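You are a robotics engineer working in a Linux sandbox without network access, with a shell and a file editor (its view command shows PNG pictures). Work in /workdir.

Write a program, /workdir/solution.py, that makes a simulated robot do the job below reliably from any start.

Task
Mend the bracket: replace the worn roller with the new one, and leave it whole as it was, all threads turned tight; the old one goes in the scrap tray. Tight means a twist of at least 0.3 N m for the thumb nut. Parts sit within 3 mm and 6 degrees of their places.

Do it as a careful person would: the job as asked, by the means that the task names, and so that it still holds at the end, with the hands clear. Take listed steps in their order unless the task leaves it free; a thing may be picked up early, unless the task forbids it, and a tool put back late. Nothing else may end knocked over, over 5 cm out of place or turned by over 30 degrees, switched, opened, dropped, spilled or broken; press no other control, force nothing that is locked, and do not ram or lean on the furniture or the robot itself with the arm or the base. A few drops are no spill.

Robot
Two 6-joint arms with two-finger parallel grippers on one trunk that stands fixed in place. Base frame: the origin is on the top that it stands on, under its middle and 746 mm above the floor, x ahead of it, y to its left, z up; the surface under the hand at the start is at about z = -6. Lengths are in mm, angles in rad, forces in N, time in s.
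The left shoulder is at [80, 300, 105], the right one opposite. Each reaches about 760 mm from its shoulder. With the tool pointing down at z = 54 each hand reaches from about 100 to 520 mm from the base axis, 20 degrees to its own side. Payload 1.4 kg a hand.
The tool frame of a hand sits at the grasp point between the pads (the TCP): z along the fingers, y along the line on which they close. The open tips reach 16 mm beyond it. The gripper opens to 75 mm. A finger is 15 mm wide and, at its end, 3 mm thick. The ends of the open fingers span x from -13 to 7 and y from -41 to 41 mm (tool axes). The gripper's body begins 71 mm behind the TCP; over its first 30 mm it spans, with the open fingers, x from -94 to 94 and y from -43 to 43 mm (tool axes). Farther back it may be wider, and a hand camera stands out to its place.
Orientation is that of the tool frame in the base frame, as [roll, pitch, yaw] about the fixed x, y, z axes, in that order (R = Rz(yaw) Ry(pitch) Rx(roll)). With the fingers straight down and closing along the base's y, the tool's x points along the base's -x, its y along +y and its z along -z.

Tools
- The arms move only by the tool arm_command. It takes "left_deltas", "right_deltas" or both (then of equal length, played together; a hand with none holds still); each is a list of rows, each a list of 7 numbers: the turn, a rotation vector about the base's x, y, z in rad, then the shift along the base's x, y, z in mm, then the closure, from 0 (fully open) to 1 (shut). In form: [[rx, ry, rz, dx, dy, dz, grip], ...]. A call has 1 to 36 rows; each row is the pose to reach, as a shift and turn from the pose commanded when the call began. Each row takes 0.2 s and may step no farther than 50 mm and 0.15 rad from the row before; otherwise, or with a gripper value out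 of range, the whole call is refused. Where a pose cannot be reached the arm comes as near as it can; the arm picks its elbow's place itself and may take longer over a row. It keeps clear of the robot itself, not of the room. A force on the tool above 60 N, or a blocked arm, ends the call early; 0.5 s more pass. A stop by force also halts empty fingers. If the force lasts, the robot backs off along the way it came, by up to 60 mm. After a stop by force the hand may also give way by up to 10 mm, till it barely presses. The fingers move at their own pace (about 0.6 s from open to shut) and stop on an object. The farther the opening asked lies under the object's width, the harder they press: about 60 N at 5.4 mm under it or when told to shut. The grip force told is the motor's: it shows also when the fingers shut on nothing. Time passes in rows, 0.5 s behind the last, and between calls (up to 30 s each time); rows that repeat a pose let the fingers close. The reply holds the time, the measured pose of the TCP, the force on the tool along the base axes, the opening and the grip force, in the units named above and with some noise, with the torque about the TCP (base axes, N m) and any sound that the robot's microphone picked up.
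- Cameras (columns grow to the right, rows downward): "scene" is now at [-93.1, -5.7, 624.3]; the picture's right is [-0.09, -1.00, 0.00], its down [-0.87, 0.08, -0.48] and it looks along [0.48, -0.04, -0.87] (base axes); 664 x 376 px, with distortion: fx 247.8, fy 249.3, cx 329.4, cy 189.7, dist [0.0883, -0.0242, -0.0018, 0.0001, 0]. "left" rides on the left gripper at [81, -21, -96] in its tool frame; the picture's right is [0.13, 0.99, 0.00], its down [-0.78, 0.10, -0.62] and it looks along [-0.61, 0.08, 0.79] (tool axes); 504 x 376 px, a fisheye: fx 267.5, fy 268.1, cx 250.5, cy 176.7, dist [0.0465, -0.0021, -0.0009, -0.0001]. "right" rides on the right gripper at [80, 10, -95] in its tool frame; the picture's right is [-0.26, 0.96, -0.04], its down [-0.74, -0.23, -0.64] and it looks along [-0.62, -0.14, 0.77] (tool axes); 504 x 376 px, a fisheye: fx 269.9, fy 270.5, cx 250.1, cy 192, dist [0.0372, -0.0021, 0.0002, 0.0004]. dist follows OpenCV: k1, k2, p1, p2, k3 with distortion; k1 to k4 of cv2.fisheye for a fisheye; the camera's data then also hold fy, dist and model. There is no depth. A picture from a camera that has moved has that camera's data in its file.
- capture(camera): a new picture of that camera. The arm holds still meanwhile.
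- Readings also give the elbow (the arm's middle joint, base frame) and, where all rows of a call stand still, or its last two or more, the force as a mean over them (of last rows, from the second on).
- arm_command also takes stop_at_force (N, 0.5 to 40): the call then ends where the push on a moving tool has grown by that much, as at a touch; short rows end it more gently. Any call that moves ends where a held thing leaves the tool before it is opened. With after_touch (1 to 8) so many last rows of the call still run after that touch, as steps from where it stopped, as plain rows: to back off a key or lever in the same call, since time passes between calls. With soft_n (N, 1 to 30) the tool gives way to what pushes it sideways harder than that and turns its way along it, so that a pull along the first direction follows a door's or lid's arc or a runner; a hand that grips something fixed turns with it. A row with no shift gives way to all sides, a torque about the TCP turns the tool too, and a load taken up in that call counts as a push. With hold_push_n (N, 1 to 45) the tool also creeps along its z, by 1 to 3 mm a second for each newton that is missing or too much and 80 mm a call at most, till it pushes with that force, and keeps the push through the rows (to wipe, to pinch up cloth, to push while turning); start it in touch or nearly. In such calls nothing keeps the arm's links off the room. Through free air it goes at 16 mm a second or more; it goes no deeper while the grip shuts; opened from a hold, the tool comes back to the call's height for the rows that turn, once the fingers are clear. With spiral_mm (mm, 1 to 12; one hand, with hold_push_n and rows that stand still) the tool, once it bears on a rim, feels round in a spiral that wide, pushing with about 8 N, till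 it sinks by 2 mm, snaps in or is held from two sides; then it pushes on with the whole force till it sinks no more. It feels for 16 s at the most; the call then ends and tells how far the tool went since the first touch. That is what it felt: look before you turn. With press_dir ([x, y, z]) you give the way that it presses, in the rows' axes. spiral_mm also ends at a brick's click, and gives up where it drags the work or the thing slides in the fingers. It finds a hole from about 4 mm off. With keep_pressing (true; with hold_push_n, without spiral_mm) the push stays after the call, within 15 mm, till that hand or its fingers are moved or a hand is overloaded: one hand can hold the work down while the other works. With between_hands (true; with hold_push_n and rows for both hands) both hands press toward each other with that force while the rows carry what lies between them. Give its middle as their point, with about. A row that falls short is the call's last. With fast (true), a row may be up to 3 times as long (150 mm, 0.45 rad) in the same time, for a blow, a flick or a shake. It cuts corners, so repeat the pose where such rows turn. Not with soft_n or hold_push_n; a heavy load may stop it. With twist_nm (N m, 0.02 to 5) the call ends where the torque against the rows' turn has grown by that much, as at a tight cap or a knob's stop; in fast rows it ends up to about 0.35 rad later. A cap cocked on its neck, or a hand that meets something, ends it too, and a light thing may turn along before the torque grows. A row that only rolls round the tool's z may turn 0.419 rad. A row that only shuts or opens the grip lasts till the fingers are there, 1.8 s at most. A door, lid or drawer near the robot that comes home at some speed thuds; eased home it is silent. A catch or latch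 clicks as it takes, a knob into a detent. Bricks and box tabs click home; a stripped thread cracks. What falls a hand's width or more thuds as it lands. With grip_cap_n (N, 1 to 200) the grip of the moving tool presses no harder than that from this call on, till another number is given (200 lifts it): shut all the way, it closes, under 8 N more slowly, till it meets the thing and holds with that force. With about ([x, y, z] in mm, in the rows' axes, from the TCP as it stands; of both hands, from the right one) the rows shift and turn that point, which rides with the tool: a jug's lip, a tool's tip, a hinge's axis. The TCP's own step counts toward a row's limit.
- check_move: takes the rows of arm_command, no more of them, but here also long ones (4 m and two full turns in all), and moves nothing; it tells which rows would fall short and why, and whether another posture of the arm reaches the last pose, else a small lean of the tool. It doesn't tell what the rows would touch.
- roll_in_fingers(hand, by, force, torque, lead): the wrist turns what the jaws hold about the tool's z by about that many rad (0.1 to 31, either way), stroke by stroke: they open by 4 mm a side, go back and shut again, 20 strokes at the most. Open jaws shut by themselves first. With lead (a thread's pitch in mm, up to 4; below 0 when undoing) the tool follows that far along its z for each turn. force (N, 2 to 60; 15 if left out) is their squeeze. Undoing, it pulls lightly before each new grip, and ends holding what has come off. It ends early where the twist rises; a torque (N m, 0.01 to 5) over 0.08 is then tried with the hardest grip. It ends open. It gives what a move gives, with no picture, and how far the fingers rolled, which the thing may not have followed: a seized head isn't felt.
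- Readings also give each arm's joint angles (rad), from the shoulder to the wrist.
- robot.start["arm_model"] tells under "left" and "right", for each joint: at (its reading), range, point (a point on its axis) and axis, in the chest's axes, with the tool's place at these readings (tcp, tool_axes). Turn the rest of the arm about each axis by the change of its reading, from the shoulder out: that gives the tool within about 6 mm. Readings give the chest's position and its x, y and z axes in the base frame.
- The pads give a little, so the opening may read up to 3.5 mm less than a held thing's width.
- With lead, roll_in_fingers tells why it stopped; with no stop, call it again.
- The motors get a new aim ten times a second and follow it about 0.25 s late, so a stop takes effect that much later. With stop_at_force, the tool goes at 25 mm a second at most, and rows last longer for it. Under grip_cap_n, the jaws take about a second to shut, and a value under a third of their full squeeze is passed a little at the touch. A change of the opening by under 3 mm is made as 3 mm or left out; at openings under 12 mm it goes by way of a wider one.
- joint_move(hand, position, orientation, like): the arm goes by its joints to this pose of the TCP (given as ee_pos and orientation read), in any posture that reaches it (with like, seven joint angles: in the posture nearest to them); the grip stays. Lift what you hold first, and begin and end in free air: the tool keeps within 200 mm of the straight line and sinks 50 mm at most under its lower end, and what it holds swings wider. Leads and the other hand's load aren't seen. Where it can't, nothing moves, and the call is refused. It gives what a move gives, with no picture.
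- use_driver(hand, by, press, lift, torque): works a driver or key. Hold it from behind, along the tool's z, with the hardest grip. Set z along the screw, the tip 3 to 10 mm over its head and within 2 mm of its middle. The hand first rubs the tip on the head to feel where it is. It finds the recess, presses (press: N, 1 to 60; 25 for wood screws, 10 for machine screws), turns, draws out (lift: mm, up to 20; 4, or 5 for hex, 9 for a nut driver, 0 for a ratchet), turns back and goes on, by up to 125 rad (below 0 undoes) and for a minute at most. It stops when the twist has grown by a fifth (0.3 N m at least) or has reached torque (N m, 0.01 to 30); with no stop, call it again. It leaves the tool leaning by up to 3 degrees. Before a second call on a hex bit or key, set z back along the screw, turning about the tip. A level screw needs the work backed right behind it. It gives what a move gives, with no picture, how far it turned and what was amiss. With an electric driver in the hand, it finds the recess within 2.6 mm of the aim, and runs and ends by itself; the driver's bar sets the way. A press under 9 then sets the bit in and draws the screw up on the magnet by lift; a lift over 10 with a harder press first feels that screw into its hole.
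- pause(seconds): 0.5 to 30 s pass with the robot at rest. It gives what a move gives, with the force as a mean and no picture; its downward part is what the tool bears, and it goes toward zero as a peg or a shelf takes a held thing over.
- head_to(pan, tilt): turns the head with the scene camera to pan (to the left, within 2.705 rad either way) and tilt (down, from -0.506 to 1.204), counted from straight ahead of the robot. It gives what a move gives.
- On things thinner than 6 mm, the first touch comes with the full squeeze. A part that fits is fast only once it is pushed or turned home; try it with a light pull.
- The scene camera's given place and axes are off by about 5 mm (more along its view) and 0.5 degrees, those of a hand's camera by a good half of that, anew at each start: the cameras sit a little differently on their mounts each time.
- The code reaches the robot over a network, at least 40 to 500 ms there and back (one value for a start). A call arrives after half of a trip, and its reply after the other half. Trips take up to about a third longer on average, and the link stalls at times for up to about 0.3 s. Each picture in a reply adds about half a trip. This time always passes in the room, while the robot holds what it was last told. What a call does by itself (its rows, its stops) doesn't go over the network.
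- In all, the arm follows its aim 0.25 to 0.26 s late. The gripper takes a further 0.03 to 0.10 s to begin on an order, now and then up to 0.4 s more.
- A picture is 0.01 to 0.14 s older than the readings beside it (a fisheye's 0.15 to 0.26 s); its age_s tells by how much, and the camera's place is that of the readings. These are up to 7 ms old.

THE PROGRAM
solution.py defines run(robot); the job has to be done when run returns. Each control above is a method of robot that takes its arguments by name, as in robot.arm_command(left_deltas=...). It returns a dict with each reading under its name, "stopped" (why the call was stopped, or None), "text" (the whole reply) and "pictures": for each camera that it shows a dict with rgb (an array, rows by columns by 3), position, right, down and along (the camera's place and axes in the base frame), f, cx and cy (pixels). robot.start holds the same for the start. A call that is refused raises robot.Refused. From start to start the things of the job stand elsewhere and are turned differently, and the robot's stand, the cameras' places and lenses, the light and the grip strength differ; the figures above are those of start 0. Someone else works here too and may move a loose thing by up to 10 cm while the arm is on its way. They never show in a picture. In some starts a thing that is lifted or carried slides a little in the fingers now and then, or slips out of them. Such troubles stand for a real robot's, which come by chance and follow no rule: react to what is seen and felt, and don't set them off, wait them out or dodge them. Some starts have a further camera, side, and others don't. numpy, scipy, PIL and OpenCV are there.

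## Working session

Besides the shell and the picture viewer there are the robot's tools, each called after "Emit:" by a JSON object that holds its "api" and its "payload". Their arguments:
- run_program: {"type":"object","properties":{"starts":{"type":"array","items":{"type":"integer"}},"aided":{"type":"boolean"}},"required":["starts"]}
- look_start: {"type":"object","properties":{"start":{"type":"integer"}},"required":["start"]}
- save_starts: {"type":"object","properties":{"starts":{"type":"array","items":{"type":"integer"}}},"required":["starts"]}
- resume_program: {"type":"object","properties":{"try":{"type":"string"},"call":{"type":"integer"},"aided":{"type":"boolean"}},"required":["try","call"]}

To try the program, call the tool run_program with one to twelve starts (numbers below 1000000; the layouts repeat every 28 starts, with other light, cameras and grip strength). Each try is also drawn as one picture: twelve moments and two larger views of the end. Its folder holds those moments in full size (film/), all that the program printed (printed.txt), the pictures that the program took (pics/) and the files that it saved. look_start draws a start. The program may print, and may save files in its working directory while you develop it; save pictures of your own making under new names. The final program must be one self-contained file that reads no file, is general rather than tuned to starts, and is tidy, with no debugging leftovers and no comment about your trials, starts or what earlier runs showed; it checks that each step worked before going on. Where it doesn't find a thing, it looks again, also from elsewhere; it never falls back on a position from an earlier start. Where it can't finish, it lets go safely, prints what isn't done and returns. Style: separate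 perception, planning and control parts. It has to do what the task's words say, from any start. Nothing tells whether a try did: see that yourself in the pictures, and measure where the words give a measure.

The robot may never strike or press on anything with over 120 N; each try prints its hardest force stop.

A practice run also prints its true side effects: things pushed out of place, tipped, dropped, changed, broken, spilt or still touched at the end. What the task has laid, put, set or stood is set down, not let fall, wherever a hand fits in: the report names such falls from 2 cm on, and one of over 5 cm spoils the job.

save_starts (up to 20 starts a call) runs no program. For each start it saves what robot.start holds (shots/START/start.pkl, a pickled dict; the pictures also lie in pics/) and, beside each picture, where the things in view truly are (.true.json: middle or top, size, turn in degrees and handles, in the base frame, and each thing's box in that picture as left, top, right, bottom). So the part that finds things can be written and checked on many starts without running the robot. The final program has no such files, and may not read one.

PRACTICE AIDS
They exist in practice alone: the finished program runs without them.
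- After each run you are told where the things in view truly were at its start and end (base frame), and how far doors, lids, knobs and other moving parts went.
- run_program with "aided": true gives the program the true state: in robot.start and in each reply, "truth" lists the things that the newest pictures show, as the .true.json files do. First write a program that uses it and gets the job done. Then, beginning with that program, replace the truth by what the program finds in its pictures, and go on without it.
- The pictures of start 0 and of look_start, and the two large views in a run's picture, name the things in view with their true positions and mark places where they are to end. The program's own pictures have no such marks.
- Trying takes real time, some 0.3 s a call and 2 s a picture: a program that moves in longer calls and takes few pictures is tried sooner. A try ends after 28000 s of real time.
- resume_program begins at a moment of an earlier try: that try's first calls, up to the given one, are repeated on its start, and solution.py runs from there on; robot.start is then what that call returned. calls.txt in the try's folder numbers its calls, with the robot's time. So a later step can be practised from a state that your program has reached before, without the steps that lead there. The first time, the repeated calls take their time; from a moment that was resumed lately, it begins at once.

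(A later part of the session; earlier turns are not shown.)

```bash
cd /workdir && export OMP_NUM_THREADS=1; python -m cProfile -s tottime tools/t_hint.py 016_start48:10:571:nut0 018_start107:10:630:idler 020_start36:10:697:idler 020_start105:11:585:spacer | cut -c1-420 | head -22 | sed -E 's/ +/ /g'
```

```text
(1.21, 30, 92) (0.56, 21, 41) (0.39, 28, 31) (0.27, 79, 98) (0.25, 41, 64) (0.14, 74, 164) (0.12, 82, 211) (0.12, 82, 100) 016_start48:10:571:nut0 [(0.45, [281.0, -178.0, 17.0], [0.02, 0.95, 0.3]), (0.44, [379.0, -249.0, 59.0], [-0.0, 1.0, 0.03]), (0.44, [288.0, -195.0, 17.0], [-0.01, 0.94, 0.33]), (0.44, [289.0, -185.0, 21.0], [0.01, 1.0, -0.06])]
(0.97, 91, 222) (0.8, 68, 171) (0.79, 29, 37) (0.76, 35, 67) (0.55, 115, 291) (0.48, 65, 81) (0.45, 117, 310) (0.37, 135, 256) (0.37, 147, 213) (0.34, 27, 69) 018_start107:10:630:idler [(0.45, [345.0, 84.0, 38.0], [0.3, -0.51, -0.81]), (0.42, [354.0, 13.0, 83.0], [0.23, 0.07, -0.97]), (0.36, [372.0, 85.0, 40.0], [0.29, -0.85, -0.45]), (0.34, [365.0, 29.0, 45.0], [0.02, 0.13, 0.99])]
(1.06, 44, 135) (0.55, 127, 169) (0.46, 33, 140) (0.34, 82, 250) (0.24, 48, 206) (0.23, 130, 170) (0.22, 35, 95) (0.21, 92, 208) (0.19, 132, 259) (0.17, 39, 75) 020_start36:10:697:idler [(0.27, [328.0, -11.0, 13.0], [0.06, -0.42, 0.9]), (0.22, [286.0, -30.0, 12.0], [0.1, -0.8, 0.6]), (0.18, [338.0, -466.0, 17.0], [0.1, 0.89, 0.45]), (0.18, [327.0, -28.0, 28.0], [0.1, 0.93, 0.36])]
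(1.1, 44, 61) (0.92, 29, 61) (0.48, 18, 79) (0.46, 53, 88) (0.3, 26, 77) (0.24, 63, 89) (0.23, 18, 27) (0.22, 22, 49) (0.21, 23, 132) (0.21, 20, 41) 020_start105:11:585:spacer [(0.95, [77.0, -536.0, 1.0], [0.0, 0.0, 1.0])]
 30692853 function calls (30676710 primitive calls) in 83.214 seconds

 Ordered by: internal time

 ncalls tottime percall cumtime percall filename:lineno(function)
 662337 18.671 0.000 18.671 0.000 {method 'reduce' of 'numpy.ufunc' objects}
 181929 9.019 0.000 16.574 0.000 built.py:166(hides)
 74813 7.879 0.000 10.113 0.000 built.py:295(project)
 368264 5.992 0.000 6.056 0.000 built.py:68(apply)
 370 5.946 0.016 40.726 0.110 built.py:441(guesses)
 7729 2.610 0.000 3.673 0.000 built.py:370(pick)
 41637 2.491 0.000 8.837 0.000 built.py:140(outline)
 6068 1.746 0.000 21.636 0.004 built.py:378(unhidden)
 261442 1.430 0.000 8.018 0.000 _linalg.py:2623(norm)
 127410 1.291 0.000 1.762 0.000 _index_tricks_impl.py:344(__getitem__)
 79397 1.226 0.000 1.665 0.000 _polynomial_impl.py:711(polyval)
 181989 1.184 0.000 1.678 0.000 function_base.py:26(linspace)
 234003 1.176 0.000 2.581 0.000 _linalg.py:557(inv)
```

View /workdir/view/a.png

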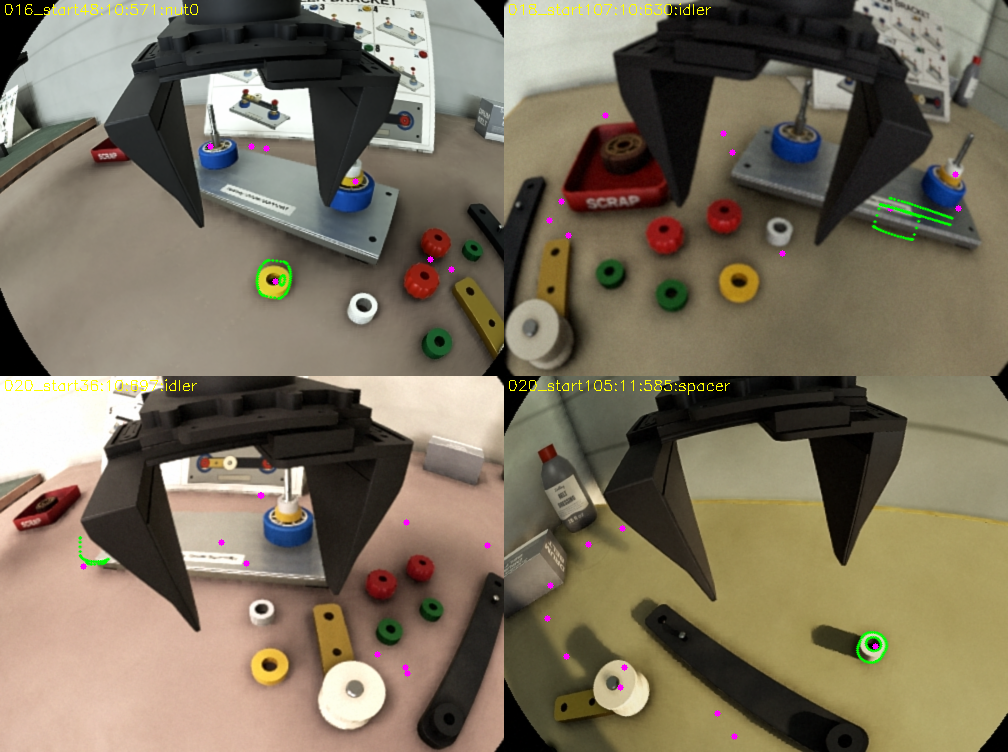

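```bash
cd /workdir && wc -l src/*.py && cat src/a_geometry.py src/b_shapes.py src/c_parts.py
```

```text
   104 src/a_geometry.py
   103 src/b_shapes.py
    71 src/c_parts.py
   265 src/d_photo.py
   156 src/e_calib.py
    84 src/f_overhead.py
   259 src/g_scene.py
   240 src/h_plan.py
   212 src/m_arm.py
   535 src/n_job.py
  2029 total
"""Replaces the worn roller of a dryer roller bracket.

Lengths are in mm and angles in rad. The world frame lies close to the robot's base frame, with the
table top at z = 0. Poses are 4 x 4 matrices.
"""
import contextlib
import copy
import functools
import itertools

import cv2
import numpy as np
from scipy import ndimage
from scipy.spatial.distance import cdist
from scipy.spatial.transform import Rotation

# ======================================================================================
# Geometry
# ======================================================================================

UP = np.array([0.0, 0.0, 1.0])
norm = np.linalg.norm
inv = np.linalg.inv


class Trouble(Exception):
    """A step has not worked."""


def score_of(option):
    return option[0]


def wrap(angle):
    return (angle + np.pi) % (2 * np.pi) - np.pi


def bearing(vector):
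    return np.arctan2(vector[1], vector[0])


def along(angle):
    return np.array([np.cos(angle), np.sin(angle), 0.0])


def rotation(vector):
    return cv2.Rodrigues(np.asarray(vector, float))[0]


def pose_of(shift=(0, 0, 0), turn=(0, 0, 0)):
    pose = np.eye(4)
    pose[:3, :3], pose[:3, 3] = rotation(turn), shift
    return pose


def flat_pose(x, y, yaw=0.0, z=0.0):
    return pose_of((x, y, z), (0, 0, yaw))


def nudge(six):
    return pose_of(six[:3], six[3:])


def six_of(pose):
    return np.r_[pose[:3, 3], Rotation.from_matrix(pose[:3, :3]).as_rotvec()]


def apply(pose, points):
    return np.asarray(points, float) @ pose[:3, :3].T + pose[:3, 3]


def raised(pose, height):
    return pose_of(UP * height) @ pose


def turned(pose, turn, pivot):
    return pose_of(pivot, turn) @ pose_of(-pivot) @ pose


def turn_between(start, end):
    return Rotation.from_matrix(end[:3, :3] @ start[:3, :3].T).as_rotvec()


def yaw_of(pose):
    return bearing(pose[:3, 0])


def is_upright(pose):
    return pose[2, 2] > 0.9


def levelled(pose):
    return flat_pose(*pose[:2, 3], yaw_of(pose), pose[2, 3])


def jacobian(function, x, step=1e-5):
    here = function(x)
    return np.stack([(function(x + step * e) - here) / step for e in np.eye(len(x))], -1)


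def spread(*sigmas):
    return np.diag(np.square(np.array(sigmas, float)))


# ======================================================================================
# Perception: the shapes of the things, at their nominal size
# ======================================================================================

# The way in which the colour changes from just outside an outline to just inside it.
RED, GREEN, DARK_GREEN, BLUE = (1, -0.6, -0.4), (-0.7, 1, -0.3), (-0.95, 0.75, -0.35), (-0.8, -0.2, 1)
YELLOW, LIGHT, DARK = (0.55, 0.45, -1), (0.45, 0.55, 0.7), (-0.58, -0.58, -0.58)
EITHER = (0, 0, 0)


class Solid:
    """An upright profile of (radius, height) pairs, swept round a point or a core rectangle.

    With a single pair it is a flat mark, which at height 0 is on the underside. Without a tint it
    only hides what lies behind it.
    """

    def __init__(self, profile, tint, at=(0, 0), core=(0, 0), gap=3.0):
        self.profile, self.tint = np.array(profile, float), tint
        self.at, self.core = np.array(at, float), np.array(core, float)
        self.is_mark = len(profile) == 1
        self.radius, self.middle = self.profile[:, 0].max(), np.r_[self.at, self.profile[:, 1].mean()]
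        self.width = 2 * (self.radius + self.core[1])
        steps = max(3, round(self.radius * np.pi / 2 / gap)) if self.radius > 0 else 0
        angles = (np.arange(4 * steps) + 0.5) * np.pi / 2 / max(steps, 1)
        normals = [(np.cos(a), np.sin(a)) for a in angles]
        corners = [np.sign(n) for n in normals]
        for axis, order in ((0, 1), (1, -1)):
            count = round(self.core[axis] / gap * 1.2)
            for side in (1, -1):
                corners += [((2 * k + 1) / count - 1, side)[::order] for k in range(count)]
                normals += [(0, side)[::order]] * count
        self.corners = np.array(corners)
        self.normals = np.c_[normals, np.zeros(len(normals))]

    def outline(self, eye):
        """Edge points with their tangents and outward ways, and which of them the eye sees."""
        out = self.normals
        foot = np.c_[self.corners * self.core + self.at, np.zeros(len(out))]
        rise = np.diff(self.profile, axis=0)
        faces = np.vstack([[0, -1], rise[:, ::-1] * [1, -1] / norm(rise, axis=1)[:, None], [0, 1]])
        pieces = []
        for (radius, height), below, above in zip(self.profile, faces, faces[1:]):
            points = foot + radius * out + height * UP
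            sight = np.c_[((eye - points) * out).sum(1), eye[2] - points[:, 2]]
            seen = (sight[:, 1] > 0) == (height > 0) if self.is_mark else (sight @ below) * (sight @ above) < 0
            slant = (1, 0) if self.is_mark else below + above
            pieces.append((points, np.cross(UP, out), slant[0] * out + slant[1] * UP, seen))
        if not self.core.any():
            toward = eye[:2] - self.at
            for (radius, height), (wider, higher) in zip(self.profile, rise):
                cosine = (radius + wider * (eye[2] - height) / higher) / max(norm(toward), 1e-6)
                share = np.array([[0.2], [0.5], [0.8]])
                for side in (1, -1):
                    way = along(bearing(toward) + side * np.arccos(np.clip(cosine, -1, 1)))
                    slope = way * wider + UP * higher
                    points = np.r_[self.at, height] + way * radius + share * slope
                    pieces.append((points, np.tile(slope / higher, (3, 1)), np.tile(way, (3, 1)),
                                   np.full(3, abs(cosine) < 0.9 and higher > 4)))
        return [np.concatenate(column) for column in zip(*pieces)]

    def hides(self, eye, points, margin):
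        """Which of the points lie behind this solid."""
        sight = eye - points
        climb = np.where(np.abs(sight[:, 2]) < 1e-6, 1e-6, sight[:, 2])
        ends = np.sort(np.clip((self.profile[[0, -1], 1:] - points[:, 2]) / climb, 0.003, 1), axis=0)
        shares = ends[0] + np.linspace(0, 1, 9)[:, None] * (ends[1] - ends[0])
        off = points[:, :2] + shares[..., None] * sight[:, :2] - self.at
        distance = norm(np.maximum(np.abs(off) - self.core, 0), axis=2).min(0)
        return (distance < self.radius + margin) & (ends[1] > ends[0])

    def distance(self, points):
        aside = norm(np.maximum(np.abs(points[..., :2] - self.at) - self.core, 0), axis=-1) - self.radius
        above = np.maximum(points[..., 2] - self.profile[-1, 1], self.profile[0, 1] - points[..., 2])
        return np.hypot(np.maximum(aside, 0), np.maximum(above, 0))

    def tinted(self, tint):
        twin = copy.copy(self)
        twin.tint = None if self.tint is None else tint
        return twin


def gap_to(model, size, points):
    """How far each point is from the nearest solid of a model, a list of (solids, world pose) pairs."""
    gap = np.full(points.shape[:-1], 1000.0)
    for solids, pose in model:
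        local = apply(inv(pose), points) / size
        for solid in solids:
            if not solid.is_mark:
                gap = np.minimum(gap, solid.distance(local) * size)
    return gap


def drum(radius, low, high, bevel=0.0):
    if not bevel:
        return [(radius, low), (radius, high)]
    return [(radius - bevel, low), (radius, low + bevel), (radius, high - bevel), (radius - bevel, high)]


def hole(radius, height, tint, at=(0, 0)):
    return Solid([(radius, height)], -np.array(tint), at, gap=1.8)


def bore(radius, height, tint, x=0.0):
    return [hole(radius, end, tint, (x, 0)) for end in (0, height)]


class Kind:
    """A sort of part: its solids from its underside up, where the fingertips go and how hard they squeeze.

    It is looked for by the colour of one solid, its cue. Its falls are the rolls and pitches at which it
    may come to rest other than level and upright. A soft part may be squashed by no more than its give.
    """

    def __init__(self, solids, colour, grip_height, squeeze, grip_x=0.0, holes=(0.0,),
                 cue=0, falls=((np.pi / 2, 0),), give=np.inf):
        body = solids[0]
        self.solids, self.colour, self.squeeze = solids, colour, squeeze
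        self.holes, self.cue, self.falls, self.give = holes, solids[cue], falls, give
        self.grip_point = np.array([grip_x, 0.0, grip_height])
        self.is_round = not body.core.any()
        self.middle, self.width, self.body_top = body.middle, body.width, body.profile[-1, 1]
        rims = [solid.outline(1000 * UP)[0] for solid in solids]
        self.body_hull, self.hull = rims[0], np.vstack(rims)
        self.height = self.hull[:, 2].max()
        self.mounted = [body.tinted(colour) if cue == 0 else body]  # how it looks on the bracket, its holes filled
        self.mounted += [solid for solid in solids[1:] if solid.radius > 7 or solid.at[0] not in holes]

    def span(self, grasp):
        """Its size between the fingers of a tool at this pose in its frame."""
        return self.width if abs(grasp[2, 1]) < 0.7 else self.body_top

    def resting(self, pose, size, level=0.0):
        """The pose, raised or lowered till the part touches a level."""
        return raised(pose, level - apply(pose, self.hull * size)[:, 2].min())


# The bracket's frame lies on the table under the middle of the plate; the idler sits on the post at -x.
POST_X, PIN_X, PULLEY_X = 95.0, -58.0, -15.9
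PLATE_TOP, SHANK_TOP, PIN_TOP, POST_TOP = 15.45, 67.2, 86.3, 109.0
THREAD_PITCH, THREAD_LENGTH = 1.25, 6.3

POSTS = [Solid(drum(*section), None, (x, 0)) for x in (-POST_X, POST_X)
         for section in ((11, PLATE_TOP, 24), (6, 24, SHANK_TOP), (4, SHANK_TOP, POST_TOP))]
PLATE = [Solid([(0, PLATE_TOP)], EITHER, core=(149.9, 59.9)),
         Solid([(0, PLATE_TOP)], EITHER, (0, -41.9), core=(50.2, 8.2)),
         Solid(drum(1, 0, PLATE_TOP - 0.5), None, core=(149, 59), gap=50),
         *(hole(3.4, PLATE_TOP, LIGHT, (x, y)) for x in (-138.4, 138.4) for y in (-42, 42)), *POSTS]

ROLLER = Kind([Solid(drum(27.75, 0, 24.2, 2), BLUE), *bore(21.2, 24.2, BLUE)], BLUE, 14.0, 25)
WORN_ROLLER = Kind([Solid(drum(27.75, 0, 24.2, 2), DARK), *bore(21.2, 24.2, DARK)], DARK, 14.0, 25)
RING = Kind([Solid(drum(14.65, 0, 8.1), YELLOW, gap=2), *bore(6.3, 8.1, LIGHT)], YELLOW, 3.5, 40)
SPACER = Kind([Solid(drum(11.05, 0, 12.1), EITHER, gap=2), *bore(6.25, 12.1, LIGHT)], LIGHT, 5.0, 20)
BUSH = Kind([Solid(drum(11.45, 0, 8.8), DARK_GREEN, gap=2), *bore(4.4, 8.8, LIGHT)], GREEN, 3.5, 15, give=3.5)
NUT = Kind([Solid(drum(14.55, 5.8, 20, 1), RED, gap=2), *bore(3.9, 20, RED), Solid(drum(9, 0, 5.8), None)],
           RED, 9.5, 20, falls=((np.pi / 2, 0), (np.pi, 0)))
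BRACE = Kind([Solid(drum(11.2, 0, 10), DARK, core=(100.7, 3.5)), Solid(drum(12, 10, 18.1), None, (POST_X, 0)),
              *bore(4.5, 10, LIGHT, -POST_X), *bore(4.5, 18.1, LIGHT, POST_X),
              Solid([(2.8, 17)], LIGHT, (PIN_X, 0), gap=1.2)], DARK, 2.5, 50, holes=(-POST_X, POST_X),
             falls=((0, 0), (np.pi / 2, 0), (-np.pi / 2, 0), (np.pi, 0)))
IDLER = Kind([Solid(drum(7.3, 0, 8), YELLOW, (-57.5, 0), core=(44.5, 5.55)), *bore(3.55, 8, YELLOW, PIN_X),
              *bore(4.5, 8, YELLOW, -POST_X), Solid(drum(21, 8.9, 31.4), LIGHT, (PULLEY_X, 0)),
              Solid(drum(6.05, 31.4, 32.6), DARK, (PULLEY_X, 0), gap=2)], LIGHT, 3.3, 50, -70.0, (-POST_X, PIN_X), cue=-2,
             falls=((0, 0), (0.9, -0.1), (-0.9, -0.1), (np.pi / 2, -0.1), (-np.pi / 2, -0.1), (np.pi, -0.3)))

TRAY_FLOOR, TRAY_HEIGHT = 4.0, 27.0
TRAY = [Solid(drum(2, 0, TRAY_FLOOR - 0.5), None, core=(66, 56), gap=50)]
TRAY += [Solid(drum(3, 0, TRAY_HEIGHT), None, at, core, gap=50) for side in (1, -1)
         for at, core in (((0, 55 * side), (65, 0)), ((65 * side, 0), (0, 55)))]

# What sits on a post from the bottom up, each with the height of its underside.
SEATS = {ROLLER: 23.8, WORN_ROLLER: 23.8, RING: 48.4, SPACER: 56.5, BRACE: 69.0, IDLER: 79.0, BUSH: 87.1, NUT: 96.0}
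```

```bash
cd /workdir && cat src/g_scene.py
```

```text
# ======================================================================================
# Perception: where the things are
# ======================================================================================

UNSEATED = 0.01  # the rise of a part that is at its seat but not known to be home


class Part:
    """One part. It is held by an arm, on its post at some rise over its seat, lying at a pose, or lost."""

    def __init__(self, name, kind, post=0.0, rise=0.0):
        self.name, self.kind, self.post, self.rise = name, kind, post, rise
        self.pose = self.holder = self.grip = self.first_grip = self.grip_doubt = self.lost_at = None
        self.decoys = []

    @property
    def seated(self):
        return self.rise == 0 and not self.holder

    def lose(self, pose):
        self.pose, self.rise, self.lost_at = None, None, pose[:3, 3]


class Scene:
    """What is known of the bracket, its parts, the tray and the table, and the looking that updates it."""

    def __init__(self, robot, calibration, arms):
        self.robot, self.calibration, self.arms = robot, calibration, arms
        self.parts = {(kind, post): Part(name, kind, post) for post in (-POST_X, POST_X) for name, kind in (
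            ("retaining ring", RING), ("spacer", SPACER), ("bush", BUSH), ("thumb nut", NUT))}
        self.parts[BRACE, 0] = Part("axle brace", BRACE)
        self.parts[IDLER, 0] = Part("idler arm", IDLER)
        self.tray, self.bracket_found = None, False
        self.bare = np.zeros(GRID.shape[:2], bool)
        self.fixed_cameras = [name for name in robot.start["pictures"] if name not in calibration.chains]
        for arm in arms:
            mount, quality = find_mount(robot.start["pictures"][arm.side], arm.stated_mount, arm.opening)
            calibration.mounts[arm.side] = mount if quality > 0.5 else arm.stated_mount

    @property
    def size(self):
        return self.calibration.size

    def on_bracket(self, x, z, y=0.0):
        return self.calibration.bracket @ pose_of(np.array([x, y, z]) * self.size)

    def seat(self, part):
        return self.on_bracket(part.post, SEATS[part.kind])

    def pose(self, part):
        if part.holder:
            return part.holder.tool @ part.grip
        return part.pose if part.rise is None else raised(self.seat(part), part.rise)

    def bracket_model(self, but=None):
        parts = [part for part in self.parts.values() if part.seated and part is not but]
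        return [(PLATE, self.calibration.bracket)] + [(part.kind.mounted, self.seat(part)) for part in parts]

    def loose_model(self, but=None, held=True):
        parts = [part for part in self.parts.values() if part is not but and not part.seated
                 and (held if part.holder else self.pose(part) is not None)]
        return [(part.kind.solids, self.pose(part)) for part in parts] + [(TRAY, self.tray)] * (self.tray is not None)

    def over_plate(self, point):
        return (np.abs(apply(inv(self.calibration.bracket), point)[:2]) < PLATE[0].core * self.size).all()

    def photo(self, arm, picture=None):
        picture = picture or arm.picture()
        photo = Photo(picture, self.calibration.camera(arm.side, arm.angles))
        for corners in hand_pieces(arm.opening):
            photo.block(apply(arm.tool, corners), 3)
        for other in self.arms:
            if other is not arm:
                photo.block_balls(*other.balls())
        return photo

    def fixed_photos(self, pictures=None):
        for name in self.fixed_cameras:
            picture = (pictures or self.robot.capture(camera=name)["pictures"])[name]
            photo = Photo(picture, raised(stated_pose(picture), TABLE_UNDER_BASE))
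            for arm in self.arms:
                photo.block_balls(*arm.balls())
            yield photo

    def find_bracket(self, photo, guesses=None, doubt=spread(5, 5, 15, 0.01, 0.01, 0.03)):
        """Looks for the bracket near some guesses, or for the whole of it anywhere in a photo."""
        best, found = 0.62, None
        back = inv(self.calibration.bracket)
        for guess in guesses or bracket_guesses(photo):
            model = [(solids, guess @ back @ pose) for solids, pose in self.bracket_model()]
            match = photo.match(model, self.size, doubt, good=0.7)
            if match.quality > best and match.count > 150:
                pose = guess @ nudge(match.offset)
                best, found = match.quality, flat_pose(*photo.on_level(photo.pixels(pose[:3, 3]), 0)[:2], yaw_of(pose))
        if found is not None:
            self.calibration.place_bracket(found)
            self.bracket_found = True
        return found is not None

    def follow_bracket(self, photo):
        guesses = [self.calibration.bracket @ flat_pose(0, 0, yaw) for yaw in (0, -0.3, 0.3, -0.6, 0.6)]
        return self.find_bracket(photo, guesses, spread(45, 45, 8, 0.01, 0.01, 0.1))

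    def look_at_bracket(self, arm, shifts=(1, 10, 50)):
        """Corrects the calibration by a picture of the bracket, which may have shifted. None if it isn't seen."""
        calibration, picture = self.calibration, arm.picture()
        photo = self.photo(arm, picture)
        sensitivity = calibration.sensitivity(arm.side, arm.angles)

        def doubt(shift):
            return sensitivity @ calibration.doubt @ sensitivity.T + spread(shift, shift, 0, 0, 0, shift / 200)

        def surprise(shift):
            return match.offset @ np.linalg.solve(doubt(shift), match.offset) + np.linalg.slogdet(doubt(shift))[1]
        for shift in shifts:
            match = photo.match(self.bracket_model(), self.size, doubt(shift), self.loose_model(), good=0.75)
            if match.count * match.quality > 40 and match.quality > 0.6:
                calibration.loosen("bracket", min(shifts, key=surprise) * np.array([1, 1, 1 / 200]))
                calibration.learn(sensitivity, match)
                return self.photo(arm, picture)
        return None

    def name_rollers(self, photos):
        """Tells the worn roller from the sound one, whose tyre is blue, and adds them and the new one."""
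        blueness = {}
        for post in (-POST_X, POST_X):
            middle, samples = self.on_bracket(post, SEATS[ROLLER] + ROLLER.height / 2)[:3, 3], []
            for photo in photos:
                ways = [along(bearing(photo.camera[:3, 3] - middle) + a) for a in np.linspace(-0.9, 0.9, 15)]
                points = middle + np.array(ways) * self.size * ROLLER.width / 2
                points = points[photo.unhidden(points, self.bracket_model(), self.size)]
                samples += list(np.log(photo.pick(photo.rgb, photo.pixels(points)) + 12) @ BLUE)
            blueness[post] = np.median(samples) if samples else np.nan
        if not abs(blueness[POST_X] - blueness[-POST_X]) > 0.3:
            raise Trouble("the worn roller can't be told from the sound one")
        post = min(blueness, key=blueness.get)
        self.parts[ROLLER, -post] = Part("sound roller", ROLLER, -post)
        self.parts[ROLLER, post] = Part("new roller", ROLLER, post, rise=None)
        self.parts[WORN_ROLLER, post] = Part("worn roller", WORN_ROLLER, post)
        return post

    def chart_table(self, photo):
        """Adds the bare table top that a photo shows to the chart, and passes the photo on."""
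        if self.bracket_found:
            beside = (np.abs(apply(inv(self.calibration.bracket), GRID)[..., :2]) - PLATE[0].core).max(-1)
            self.bare |= Overhead(photo, 0).plain((self.bare | (beside < 80)) & (beside > 10), 0.011) & (beside > 0)
        return photo

    def room(self):
        """For each cell, its distance from places that aren't known to be free of tall things; negative in them."""
        known = gap_to(self.bracket_model()[:1] + self.loose_model(held=False), self.size, GRID) < 25
        unknown = ndimage.binary_opening(~(self.bare | known), iterations=7)
        return ndimage.distance_transform_edt(~unknown, CELL) - ndimage.distance_transform_edt(unknown, CELL)

    def is_free(self, kind, pose, photo):
        """Whether the table is still bare where a part is to lie. If not, the chart loses that place."""
        under = gap_to([(kind.solids, pose)], self.size, GRID) < 8
        points = GRID[under][photo.unhidden(GRID[under], self.bracket_model() + self.loose_model(), self.size, margin=7)]
        free = (~at_cells(Overhead(photo, 0).plain(self.bare, 0.024), points)).sum() < 12
        self.bare &= free | ~under
        return free

    def hints(self, part, photo):
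        """Patches of a part's colour where it could lie, each as its pixel, the level under it and its bearing."""
        kind, twin = part.kind, self.parts.get((part.kind, -part.post), part)
        supports = self.bracket_model(twin) + [piece for piece in self.loose_model(held=False) if piece[0] is not kind.solids]
        others = self.bracket_model() + self.loose_model(but=part)
        levels, half, width = np.arange(100.0, -1, -1)[:, None], kind.cue.middle[2], kind.cue.width
        for blob in Overhead(self.chart_table(photo), half).blobs(kind.colour, width, 10, self.room() > -width):
            pixel = photo.pixels(blob.middle + UP * half)
            ray = photo.on_level(pixel, levels + half)
            first = np.argmax((gap_to(supports, self.size, ray - UP * half) < 1) | (levels[:, 0] == 0))
            if gap_to(others, self.size, ray[first]) > 1 and blob.width > 0.4 * width and \
                    blob.length < 2.5 * (width + kind.cue.core[0]) and all(norm(ray[first] - decoy) > 25 for decoy in part.decoys):
                yield pixel, levels[first, 0], blob.yaw

    def fit(self, part, photo, guess, doubts, least_shown):
        """The quality and the pose of a loose part's match near a guess that errs along and about level axes."""
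        kind, others = part.kind, self.bracket_model() + self.loose_model(but=part)
        frame = levelled(guess @ pose_of(kind.cue.middle * self.size))
        if norm((frame - photo.camera)[:3, 3]) > 17 * kind.width or \
                photo.shows(apply(guess, kind.hull * self.size)).mean() < least_shown:
            return 0, guess
        match = photo.match([([], frame), (kind.solids, guess)], self.size, spread(*doubts), others, good=0.85)
        pose = frame @ nudge(match.offset) @ inv(frame) @ guess
        hull = apply(pose, kind.hull * self.size)
        credible = match.count > kind.width and (np.abs(match.offset)[2:] < 4 * np.array(doubts)[2:]).all() and \
            hull[:, 2].min() > -8 and gap_to(others, self.size, apply(pose, kind.middle * self.size)) > 0
        return match.quality * credible, levelled(pose) if pose[2, 2] > np.cos(0.04) else pose

    def fits(self, part, photo, hint, fall=None):
        """Fits of a part at a hint, as it would lie level and upright, or after a fall."""
        kind, (pixel, level, yaw), (roll, pitch) = part.kind, hint, fall or (0, 0)
        lie = kind.resting(pose_of(turn=(0, pitch, 0)) @ pose_of(turn=(roll, 0, 0)), self.size, level)
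        middle = apply(lie, kind.cue.middle * self.size)
        if not kind.is_round:
            turns, turn = (2, 0.08) if kind.cue.core.any() else (12, 0.18)
            doubts = (10, 6, 6, 0.25, 0.08, turn) if fall else (10, 6, 2, 0.01, 0.01, turn)
        elif abs(lie[2, 2]) < 0.5:
            turns, doubts = 8, (3, 3, 1, 0.1, 1e-4, 0.25)
        else:
            turns, doubts = 1, (5, 5, 1, 0.002, 0.002, 1e-4)
        for turn in np.arange(turns) * 2 * np.pi / turns:
            place = flat_pose(*photo.on_level(pixel, middle[2])[:2], yaw + turn)
            quality, pose = self.fit(part, photo, place @ flat_pose(*-middle[:2]) @ lie, doubts, 0.8)
            yield quality - 0.04 * bool(fall), pose

    def refit(self, part, photo):
        """The fit of a part where it lay last."""
        tilt = 0.002 if part.pose[2, 2] > 0.9999 else 0.05
        doubts = (4, 4, 0.5, tilt, tilt, tilt) if part.kind.is_round else (4, 4, 2, tilt + 0.008, tilt + 0.008, 0.03)
        quality, pose = self.fit(part, photo, part.pose, doubts, 0.3)
        return quality + 0.08, pose

    def spot(self, part, photo):
        """Looks for a loose part in a photo, first where it lay last, and notes its pose."""
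        best = (0, None) if part.pose is None else self.refit(part, photo)
        hints = list(self.hints(part, photo)) if best[0] < 0.8 else []
        for falls, hint in itertools.product(([None], part.kind.falls), hints):
            if best[0] < 0.92:
                best = max(best, *(fit for fall in falls for fit in self.fits(part, photo, hint, fall)), key=score_of)
        if best[0] > 0.72:
            part.pose = best[1]
        return best[0] > 0.72

    def spot_tray(self, photo):
        tray = find_tray(photo)
        self.tray = self.tray if tray is None else tray
        return tray is not None

    def gauge(self, part, photo):
        """Measures how a held part sits in the fingers. Tells whether it was seen there."""
        model = [([solid.tinted(EITHER) for solid in part.kind.solids], self.pose(part))]
        loose = spread(3, 0.5, 3, 0.01, 0.04, 1e-4 if part.kind.is_round else 0.015)
        match = photo.match(model, self.size, loose, good=0.85)
        if match.quality < 0.55 or match.offset[2] > 5 or norm(match.offset[:3]) > 12:
            return False
        expected = six_of(inv(part.grip) @ part.first_grip)
        surprise = match.offset - expected
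        if surprise @ np.linalg.solve(part.grip_doubt + inv(match.information + inv(loose)), surprise) > 30:
            part.first_grip = part.grip = part.grip @ nudge(match.offset)
        else:
            firmness = inv(part.grip_doubt)
            part.grip = part.grip @ nudge(np.linalg.solve(match.information + firmness, match.pull + firmness @ expected))
        return True

    def match_on_post(self, part, photo, rise, doubt):
        model = [(part.kind.mounted, raised(self.seat(part), rise))]
        others = self.bracket_model(but=part) + self.loose_model(but=part)
        return photo.match(model, self.size, spread(0.4, 0.4, doubt, 0.005, 0.005, 0.005), others, good=0.85)

    def height_over_seat(self, part, photo, guesses):
        """How far a part that is on its post stands above its seat; None if it isn't seen there."""
        matches = {guess: self.match_on_post(part, photo, guess, 4) for guess in guesses}
        quality, rise = max((match.quality * (guess + match.offset[2] > -3), guess + match.offset[2])
                            for guess, match in matches.items())
        return rise if quality > 0.55 else None
```

```bash
cd /workdir && cat src/h_plan.py
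```

```text
# ======================================================================================
# Planning
# ======================================================================================

POINTING_DOWN = np.diag([-1.0, 1.0, -1.0, 1.0])
TO_TIPS = pose_of((0, 0, TIP))
HOVER = POST_TOP + 6  # the height of a part's underside when it is lined up with its post
CARRY = 130.0  # the height at which anything passes over the bracket
PRESS_OPENING = 14.0
DRAWN_IN = 190.0  # how far from its foot a hand swings where little room is known
SMALL_LEANS = (0.0, 0.08, 0.16, 0.24, 0.32, 0.4, 0.48, -0.12)
ALL_LEANS = SMALL_LEANS + (-0.3, 0.6, 0.7, 0.8)


def hand_pose(tips, heading, lean=0.0):
    """The tool's pose with its fingertips at a point, facing a heading, the fingers tipped ahead by lean."""
    return flat_pose(tips[0], tips[1], heading, tips[2]) @ pose_of(turn=(0, -lean, 0)) @ POINTING_DOWN @ inv(TO_TIPS)


def tips_of(tool):
    return tool[:3, 3] + TIP * tool[:3, 2]


def heading_of(tool):
    return bearing(np.cross(tool[:3, 1], UP))


def drawn_in(arm, outward, radius=DRAWN_IN):
    """A pose high over the table and near the arm's foot, swung away from the other arm by an angle."""
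    swing = outward * np.sign(arm.foot[1])
    return hand_pose(arm.foot + along(swing) * radius + UP * 180, swing)


def gap_between(balls, others):
    return (cdist(balls[0], others[0]) - balls[1][:, None] - others[1]).min()


def hand_balls(opening, mount):
    """Centres and radii of balls that fill the fingers, the gripper's body and its camera, in the tool frame."""
    balls = [(*mount[:3, 3] - 8 * mount[:3, 2], 24), (40, 0, -110, 22), (-44, 0, -135, 36), (-44, 0, -180, 40)]
    balls += [(x, y, -92, 21) for x in (-73, -44, -13) for y in (-28, 0, 28)]
    for z in (14, 7, -2, -12, -25, -40, -58):
        rear, front, inner, outer = (np.interp(-z, -FINGER[:, 4], column) for column in FINGER.T[:4])
        radius = max(2, (outer - inner) / 2)
        balls += [(x, side * (opening / 2 + outer - radius), z, radius)
                  for x in np.linspace(rear + radius, front - radius, 4) for side in (1, -1)]
    return np.array(balls)[:, :3], np.array(balls)[:, 3]


class Planner:
    """Chooses grasps, places to lay parts aside and a way to hold the plate down.

    A grasp is the tool's pose in the part's frame.
    """

    def __init__(self, scene):
        self.scene = scene

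    def worker_and_helper(self):
        posts = [self.scene.on_bracket(x, 0)[:3, 3] for x in (-POST_X, POST_X)]
        return sorted(self.scene.arms, key=lambda arm: max(norm(post - arm.foot) for post in posts))

    def bracket_views(self, arm):
        """Hand poses that show the bracket from several sides and with the wrist at several angles."""
        facing = bearing(self.scene.on_bracket(0, 0)[:3, 3] - arm.foot)
        for x, height, roll in ((0, 145, 0), (70, 150, -0.8), (60, 138, 0.7), (-70, 150, 1.1), (-80, 138, -0.6)):
            way = self.scene.on_bracket(x, 0)[:3, 3] - arm.foot
            beyond = max(0, norm(way) - 420)
            tips = arm.foot + way * np.clip(norm(way), 200, 420) / norm(way) + UP * height
            yield hand_pose(tips, facing + roll / (1 + beyond / 80), min(0.45, beyond / 300))

    def has_room(self, arm, outward, radius):
        """Whether the table is known to be free of tall things under the hand, at these swings and out to a radius."""
        points = [tips_of(drawn_in(arm, swing, far)) for swing in outward for far in range(200, int(radius) + 120, 20)]
        return at_cells(self.scene.room(), np.array(points)).min() > 0

    def swing_radius(self, arm):
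        return next((radius for radius in (290, 240) if self.has_room(arm, np.linspace(-1.1, 0, 23), radius)), DRAWN_IN)

    def table_views(self, arm, radius):
        for outward in (-1.2, -0.4, 0.4, 1.2) if radius == DRAWN_IN else (0.7, 0.0, -0.7):
            if (radius == DRAWN_IN and outward < 1) or outward == 0 or self.has_room(arm, [outward], radius):
                yield drawn_in(arm, outward, radius)

    def clearance(self, arm, tool, opening, but=None):
        """How far the hand stays from the table and the things on it."""
        centres, radii = hand_balls(opening, self.scene.calibration.mounts[arm.side])
        centres = apply(tool, centres)
        model = self.scene.bracket_model(but) + self.scene.loose_model(but, held=False)
        gaps = np.minimum(gap_to(model, self.scene.size, centres), np.where(radii > 10, centres[:, 2], 1000))
        return (gaps - radii).min()

    def grasp_of(self, kind, turn, lean):
        return hand_pose(kind.grip_point * self.scene.size + UP * 3 * abs(lean), turn, lean)

    @staticmethod
    def rolls(limit=1.8):
        return sorted(np.linspace(-limit, limit, 13), key=abs)

    def turns(self, arm, kind, pose):
        """The headings, in a part's frame, from which it can be gripped."""
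        if kind.is_round:
            return bearing(pose[:3, 3] - arm.foot) - yaw_of(pose) + np.array(self.rolls())
        return [np.pi, 0.0]

    def setting(self, arm, kind, grasp, pose, limit=1.8):
        """The pose, turned if the part is round, in which the arm best holds it there; and its misfit."""
        options = [pose]
        if kind.is_round:
            yaw = bearing(pose[:3, 3] - arm.foot) - heading_of(grasp)
            options = [flat_pose(*pose[:2, 3], yaw + roll, pose[2, 3]) for roll in self.rolls(limit)]
        best = (pose, np.inf)
        for option in options:
            best = min(best, (option, arm.misfit(option @ grasp)), key=lambda pair: pair[1])
            if best[1] == 0:
                break
        return best

    def post_grasp(self, arm, part):
        """A grasp with which a part can be drawn straight up off its post."""
        seat, hover = self.scene.seat(part), self.scene.on_bracket(part.post, HOVER)
        grasps = [self.grasp_of(part.kind, turn, lean) for lean in SMALL_LEANS
                  for turn in self.turns(arm, part.kind, seat)[:7]]
        return min(grasps, key=lambda grasp: arm.misfit(hover @ grasp) + arm.misfit(seat @ grasp))

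    def table_grasp(self, arm, part, leans, onward=None):
        """A free grasp on a loose part that also lets the arm hold it level at the onward pose, or None."""
        kind, opening = part.kind, min(FULL_OPENING, part.kind.width + 14)
        room = self.scene.room()
        options = []
        for lean in leans:
            for rank, turn in enumerate(self.turns(arm, kind, part.pose)):
                grasp = self.grasp_of(kind, turn, lean)
                if rank == 0 or not kind.is_round:
                    misfit = 0 if onward is None else self.setting(arm, kind, grasp, onward, 1.0)[1]
                tool = part.pose @ grasp
                crowding = max(0, 30 - at_cells(room, apply(tool, (-94, 0, -90))))
                clearance = self.clearance(arm, tool, opening, part)
                if misfit < 0.15 and clearance > 1:
                    options.append((20 * misfit + abs(lean) + rank / 40 + crowding / 100 + 1 / min(clearance, 12), grasp))
        for _, grasp in sorted(options, key=score_of):
            if arm.misfit(part.pose @ grasp) == 0 and arm.may_go(raised(part.pose @ grasp, 40), part.pose @ grasp):
                return grasp
        return None

    def ways_to_turn(self, arm, nut):
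        """Costs, pairs of a lean and of how far the hand rolls to either side, and the poses that these take."""
        seat, hover = self.scene.seat(nut), self.scene.on_bracket(nut.post, HOVER)
        facing = bearing(hover[:3, 3] - arm.foot) - yaw_of(hover)
        for sweep in (1.6, 1.3, 1.0, 0.7):
            options = []
            for lean in SMALL_LEANS:
                grasps = [self.grasp_of(NUT, facing + roll, lean) for roll in np.linspace(-sweep, sweep, 7)]
                cost = 800 * max(arm.misfit(hover @ grasp) for grasp in grasps) + 60 * abs(lean) + 40 / sweep
                options.append((cost, (lean, sweep), [pose @ grasp for grasp in grasps for pose in (hover, seat)]))
            yield min(options, key=score_of)

    def ways_to_pull(self, arm, part):
        """Costs, grasps with which to pull a part off, and the poses that these take."""
        seat, hover = self.scene.seat(part), self.scene.on_bracket(part.post, HOVER)
        for turn in self.turns(arm, part.kind, seat):
            grasps = [self.grasp_of(part.kind, turn, lean) for lean in SMALL_LEANS[:-1]]
            misfit, grasp = min(((arm.misfit(hover @ grasp), grasp) for grasp in grasps), key=score_of)
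            yield 300 * misfit, grasp, [raised(seat, rise) @ grasp for rise in (75, 50, 25, 0)]

    def parking(self, arm, part, taker, shunned=None):
        """A free place on the table for a held part, from where the taker can pick it up again."""
        scene, kind, grasp = self.scene, part.kind, inv(part.grip)
        bare, room = ndimage.distance_transform_edt(ndimage.binary_closing(scene.bare), CELL), scene.room()
        model = scene.bracket_model()[:1] + scene.loose_model(held=False)
        free = np.minimum(bare + 8, gap_to(model, scene.size, GRID))
        spots = GRID[::4, ::4][free[::4, ::4] > 22 + kind.width / 2]
        for hand in (arm, taker):
            way = spots - hand.foot
            spots = spots[(np.abs(norm(way, axis=1) - 315) < 125) & (way[:, 0] > 0)]
        costs = norm(spots - scene.on_bracket(part.post, 0)[:3, 3], axis=1) / 2
        costs += sum(2 * np.maximum(0, norm(spots - hand.foot, axis=1) - 300) for hand in (arm, taker))
        costs += 3 * np.maximum(0, 60 - at_cells(room, spots))
        if shunned is not None:
            costs -= norm(spots - shunned.foot, axis=1).clip(0, 650)
        for spot in spots[np.argsort(costs)]:
            for roll in self.rolls(1.5)[:5 if kind.is_round else None]:
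                yaw = bearing(spot - arm.foot) + roll - heading_of(grasp)
                pose = flat_pose(*spot[:2], yaw) @ flat_pose(-kind.grip_point[0] * scene.size, 0)
                tool = pose @ grasp
                if at_cells(free, apply(pose, kind.footprint * scene.size)).min() > 22 and \
                        at_cells(room, apply(tool, (-94, 0, -90))) > 10 and \
                        self.clearance(arm, tool, kind.width + 14, part) > 14 and \
                        arm.misfit(tool) == 0 and arm.may_go(raised(tool, 40), tool):
                    return pose
        raise Trouble(f"there is no free place for the {part.name}")

    def presses(self, arm, part):
        """Costs, poses in which the fingertips hold the plate down for work on a part, and their balls."""
        scene, room = self.scene, self.scene.room()
        obstacles = [(POSTS, scene.calibration.bracket)] + scene.bracket_model()[1:] + scene.loose_model()
        fingers = np.vstack(hand_pieces(PRESS_OPENING)[1:])
        hand, widths = hand_balls(PRESS_OPENING, scene.calibration.mounts[arm.side])
        places = {138: 0, 48: 8, 10: 11} if part.kind is RING else dict.fromkeys((138, 48, -48, -138), 0)
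        for x, y, veer, lean, roll in itertools.product(places, (-44, -34, 0, 34, 44), (-0.5, 0, 0.5),
                                                        (0.3, 0.5, 0.7, 0.85, 1.0), (-1.5, -0.8, 0, 0.8, 1.5)):
            point = scene.on_bracket(x * np.sign(part.post), PLATE_TOP, y)[:3, 3]
            tool = hand_pose(point, bearing(point - arm.foot) + veer, lean) @ flat_pose(0, 0, roll)
            tool = pose_of(point - min(apply(tool, fingers), key=lambda corner: corner[2])) @ tool
            centres = apply(tool, hand)
            over_plate = np.where(widths > 10, centres[:, 2] - point[2], 1000)
            clearance = (np.minimum(gap_to(obstacles, scene.size, centres), over_plate) - widths).min()
            if clearance > 5 and arm.misfit(tool) == 0:
                centres, radii = arm.balls(tool, PRESS_OPENING)
                crowding = (radii - at_cells(room, centres))[norm(centres - point, axis=1) < 250].max()
                cost = places[x] + abs(y) / 8 + 10 * abs(veer) + 3 * abs(roll) + 25 * lean
                yield cost + max(0, crowding) / 3 + 2 * max(0, 14 - clearance), tool, (centres, radii)

    def hold(self, worker, helper, part):
        """A way to work on a part, with the worker's rest and poses and the pose in which the helper presses."""
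        def balls(arm, tools, opening=FULL_OPENING):
            return [np.concatenate(column) for column in zip(*(arm.balls(tool, opening) for tool in tools))]

        @functools.cache
        def route(number, outward):
            rest, tools = drawn_in(worker, outward), ways[number][2]
            return balls(worker, [tool for end in (0, -1) for tool in worker.arc(rest, worker.overhead(tools[end]))[::2]])
        ways = list((self.ways_to_turn if part.kind is NUT else self.ways_to_pull)(worker, part))
        presses, options = list(self.presses(helper, part)), []
        for number, (cost, _, tools) in enumerate(ways):
            at_work = balls(worker, tools)
            gaps = [gap_between(at_work, pressing) for _, _, pressing in presses]
            options += [(cost + more + max(0, 30 - gap), number, press, pressing)
                        for gap, (more, press, pressing) in zip(gaps, presses) if gap > 8]
        for _, number, press, pressing in sorted(options, key=score_of):
            for outward in (0.0, 0.4, 0.8):
                rest = drawn_in(worker, outward)
                way, tools, above = *ways[number][1:], [raised(press, CARRY), raised(press, CARRY / 2)]
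                if gap_between(route(number, outward), pressing) > 8 and \
                        gap_between(worker.balls(rest), balls(helper, above)) > 30 and \
                        worker.may_go_beside(rest, tools, raised(press, 8)):
                    return way, rest, tools, press
        raise Trouble("the plate can't be held down")
```

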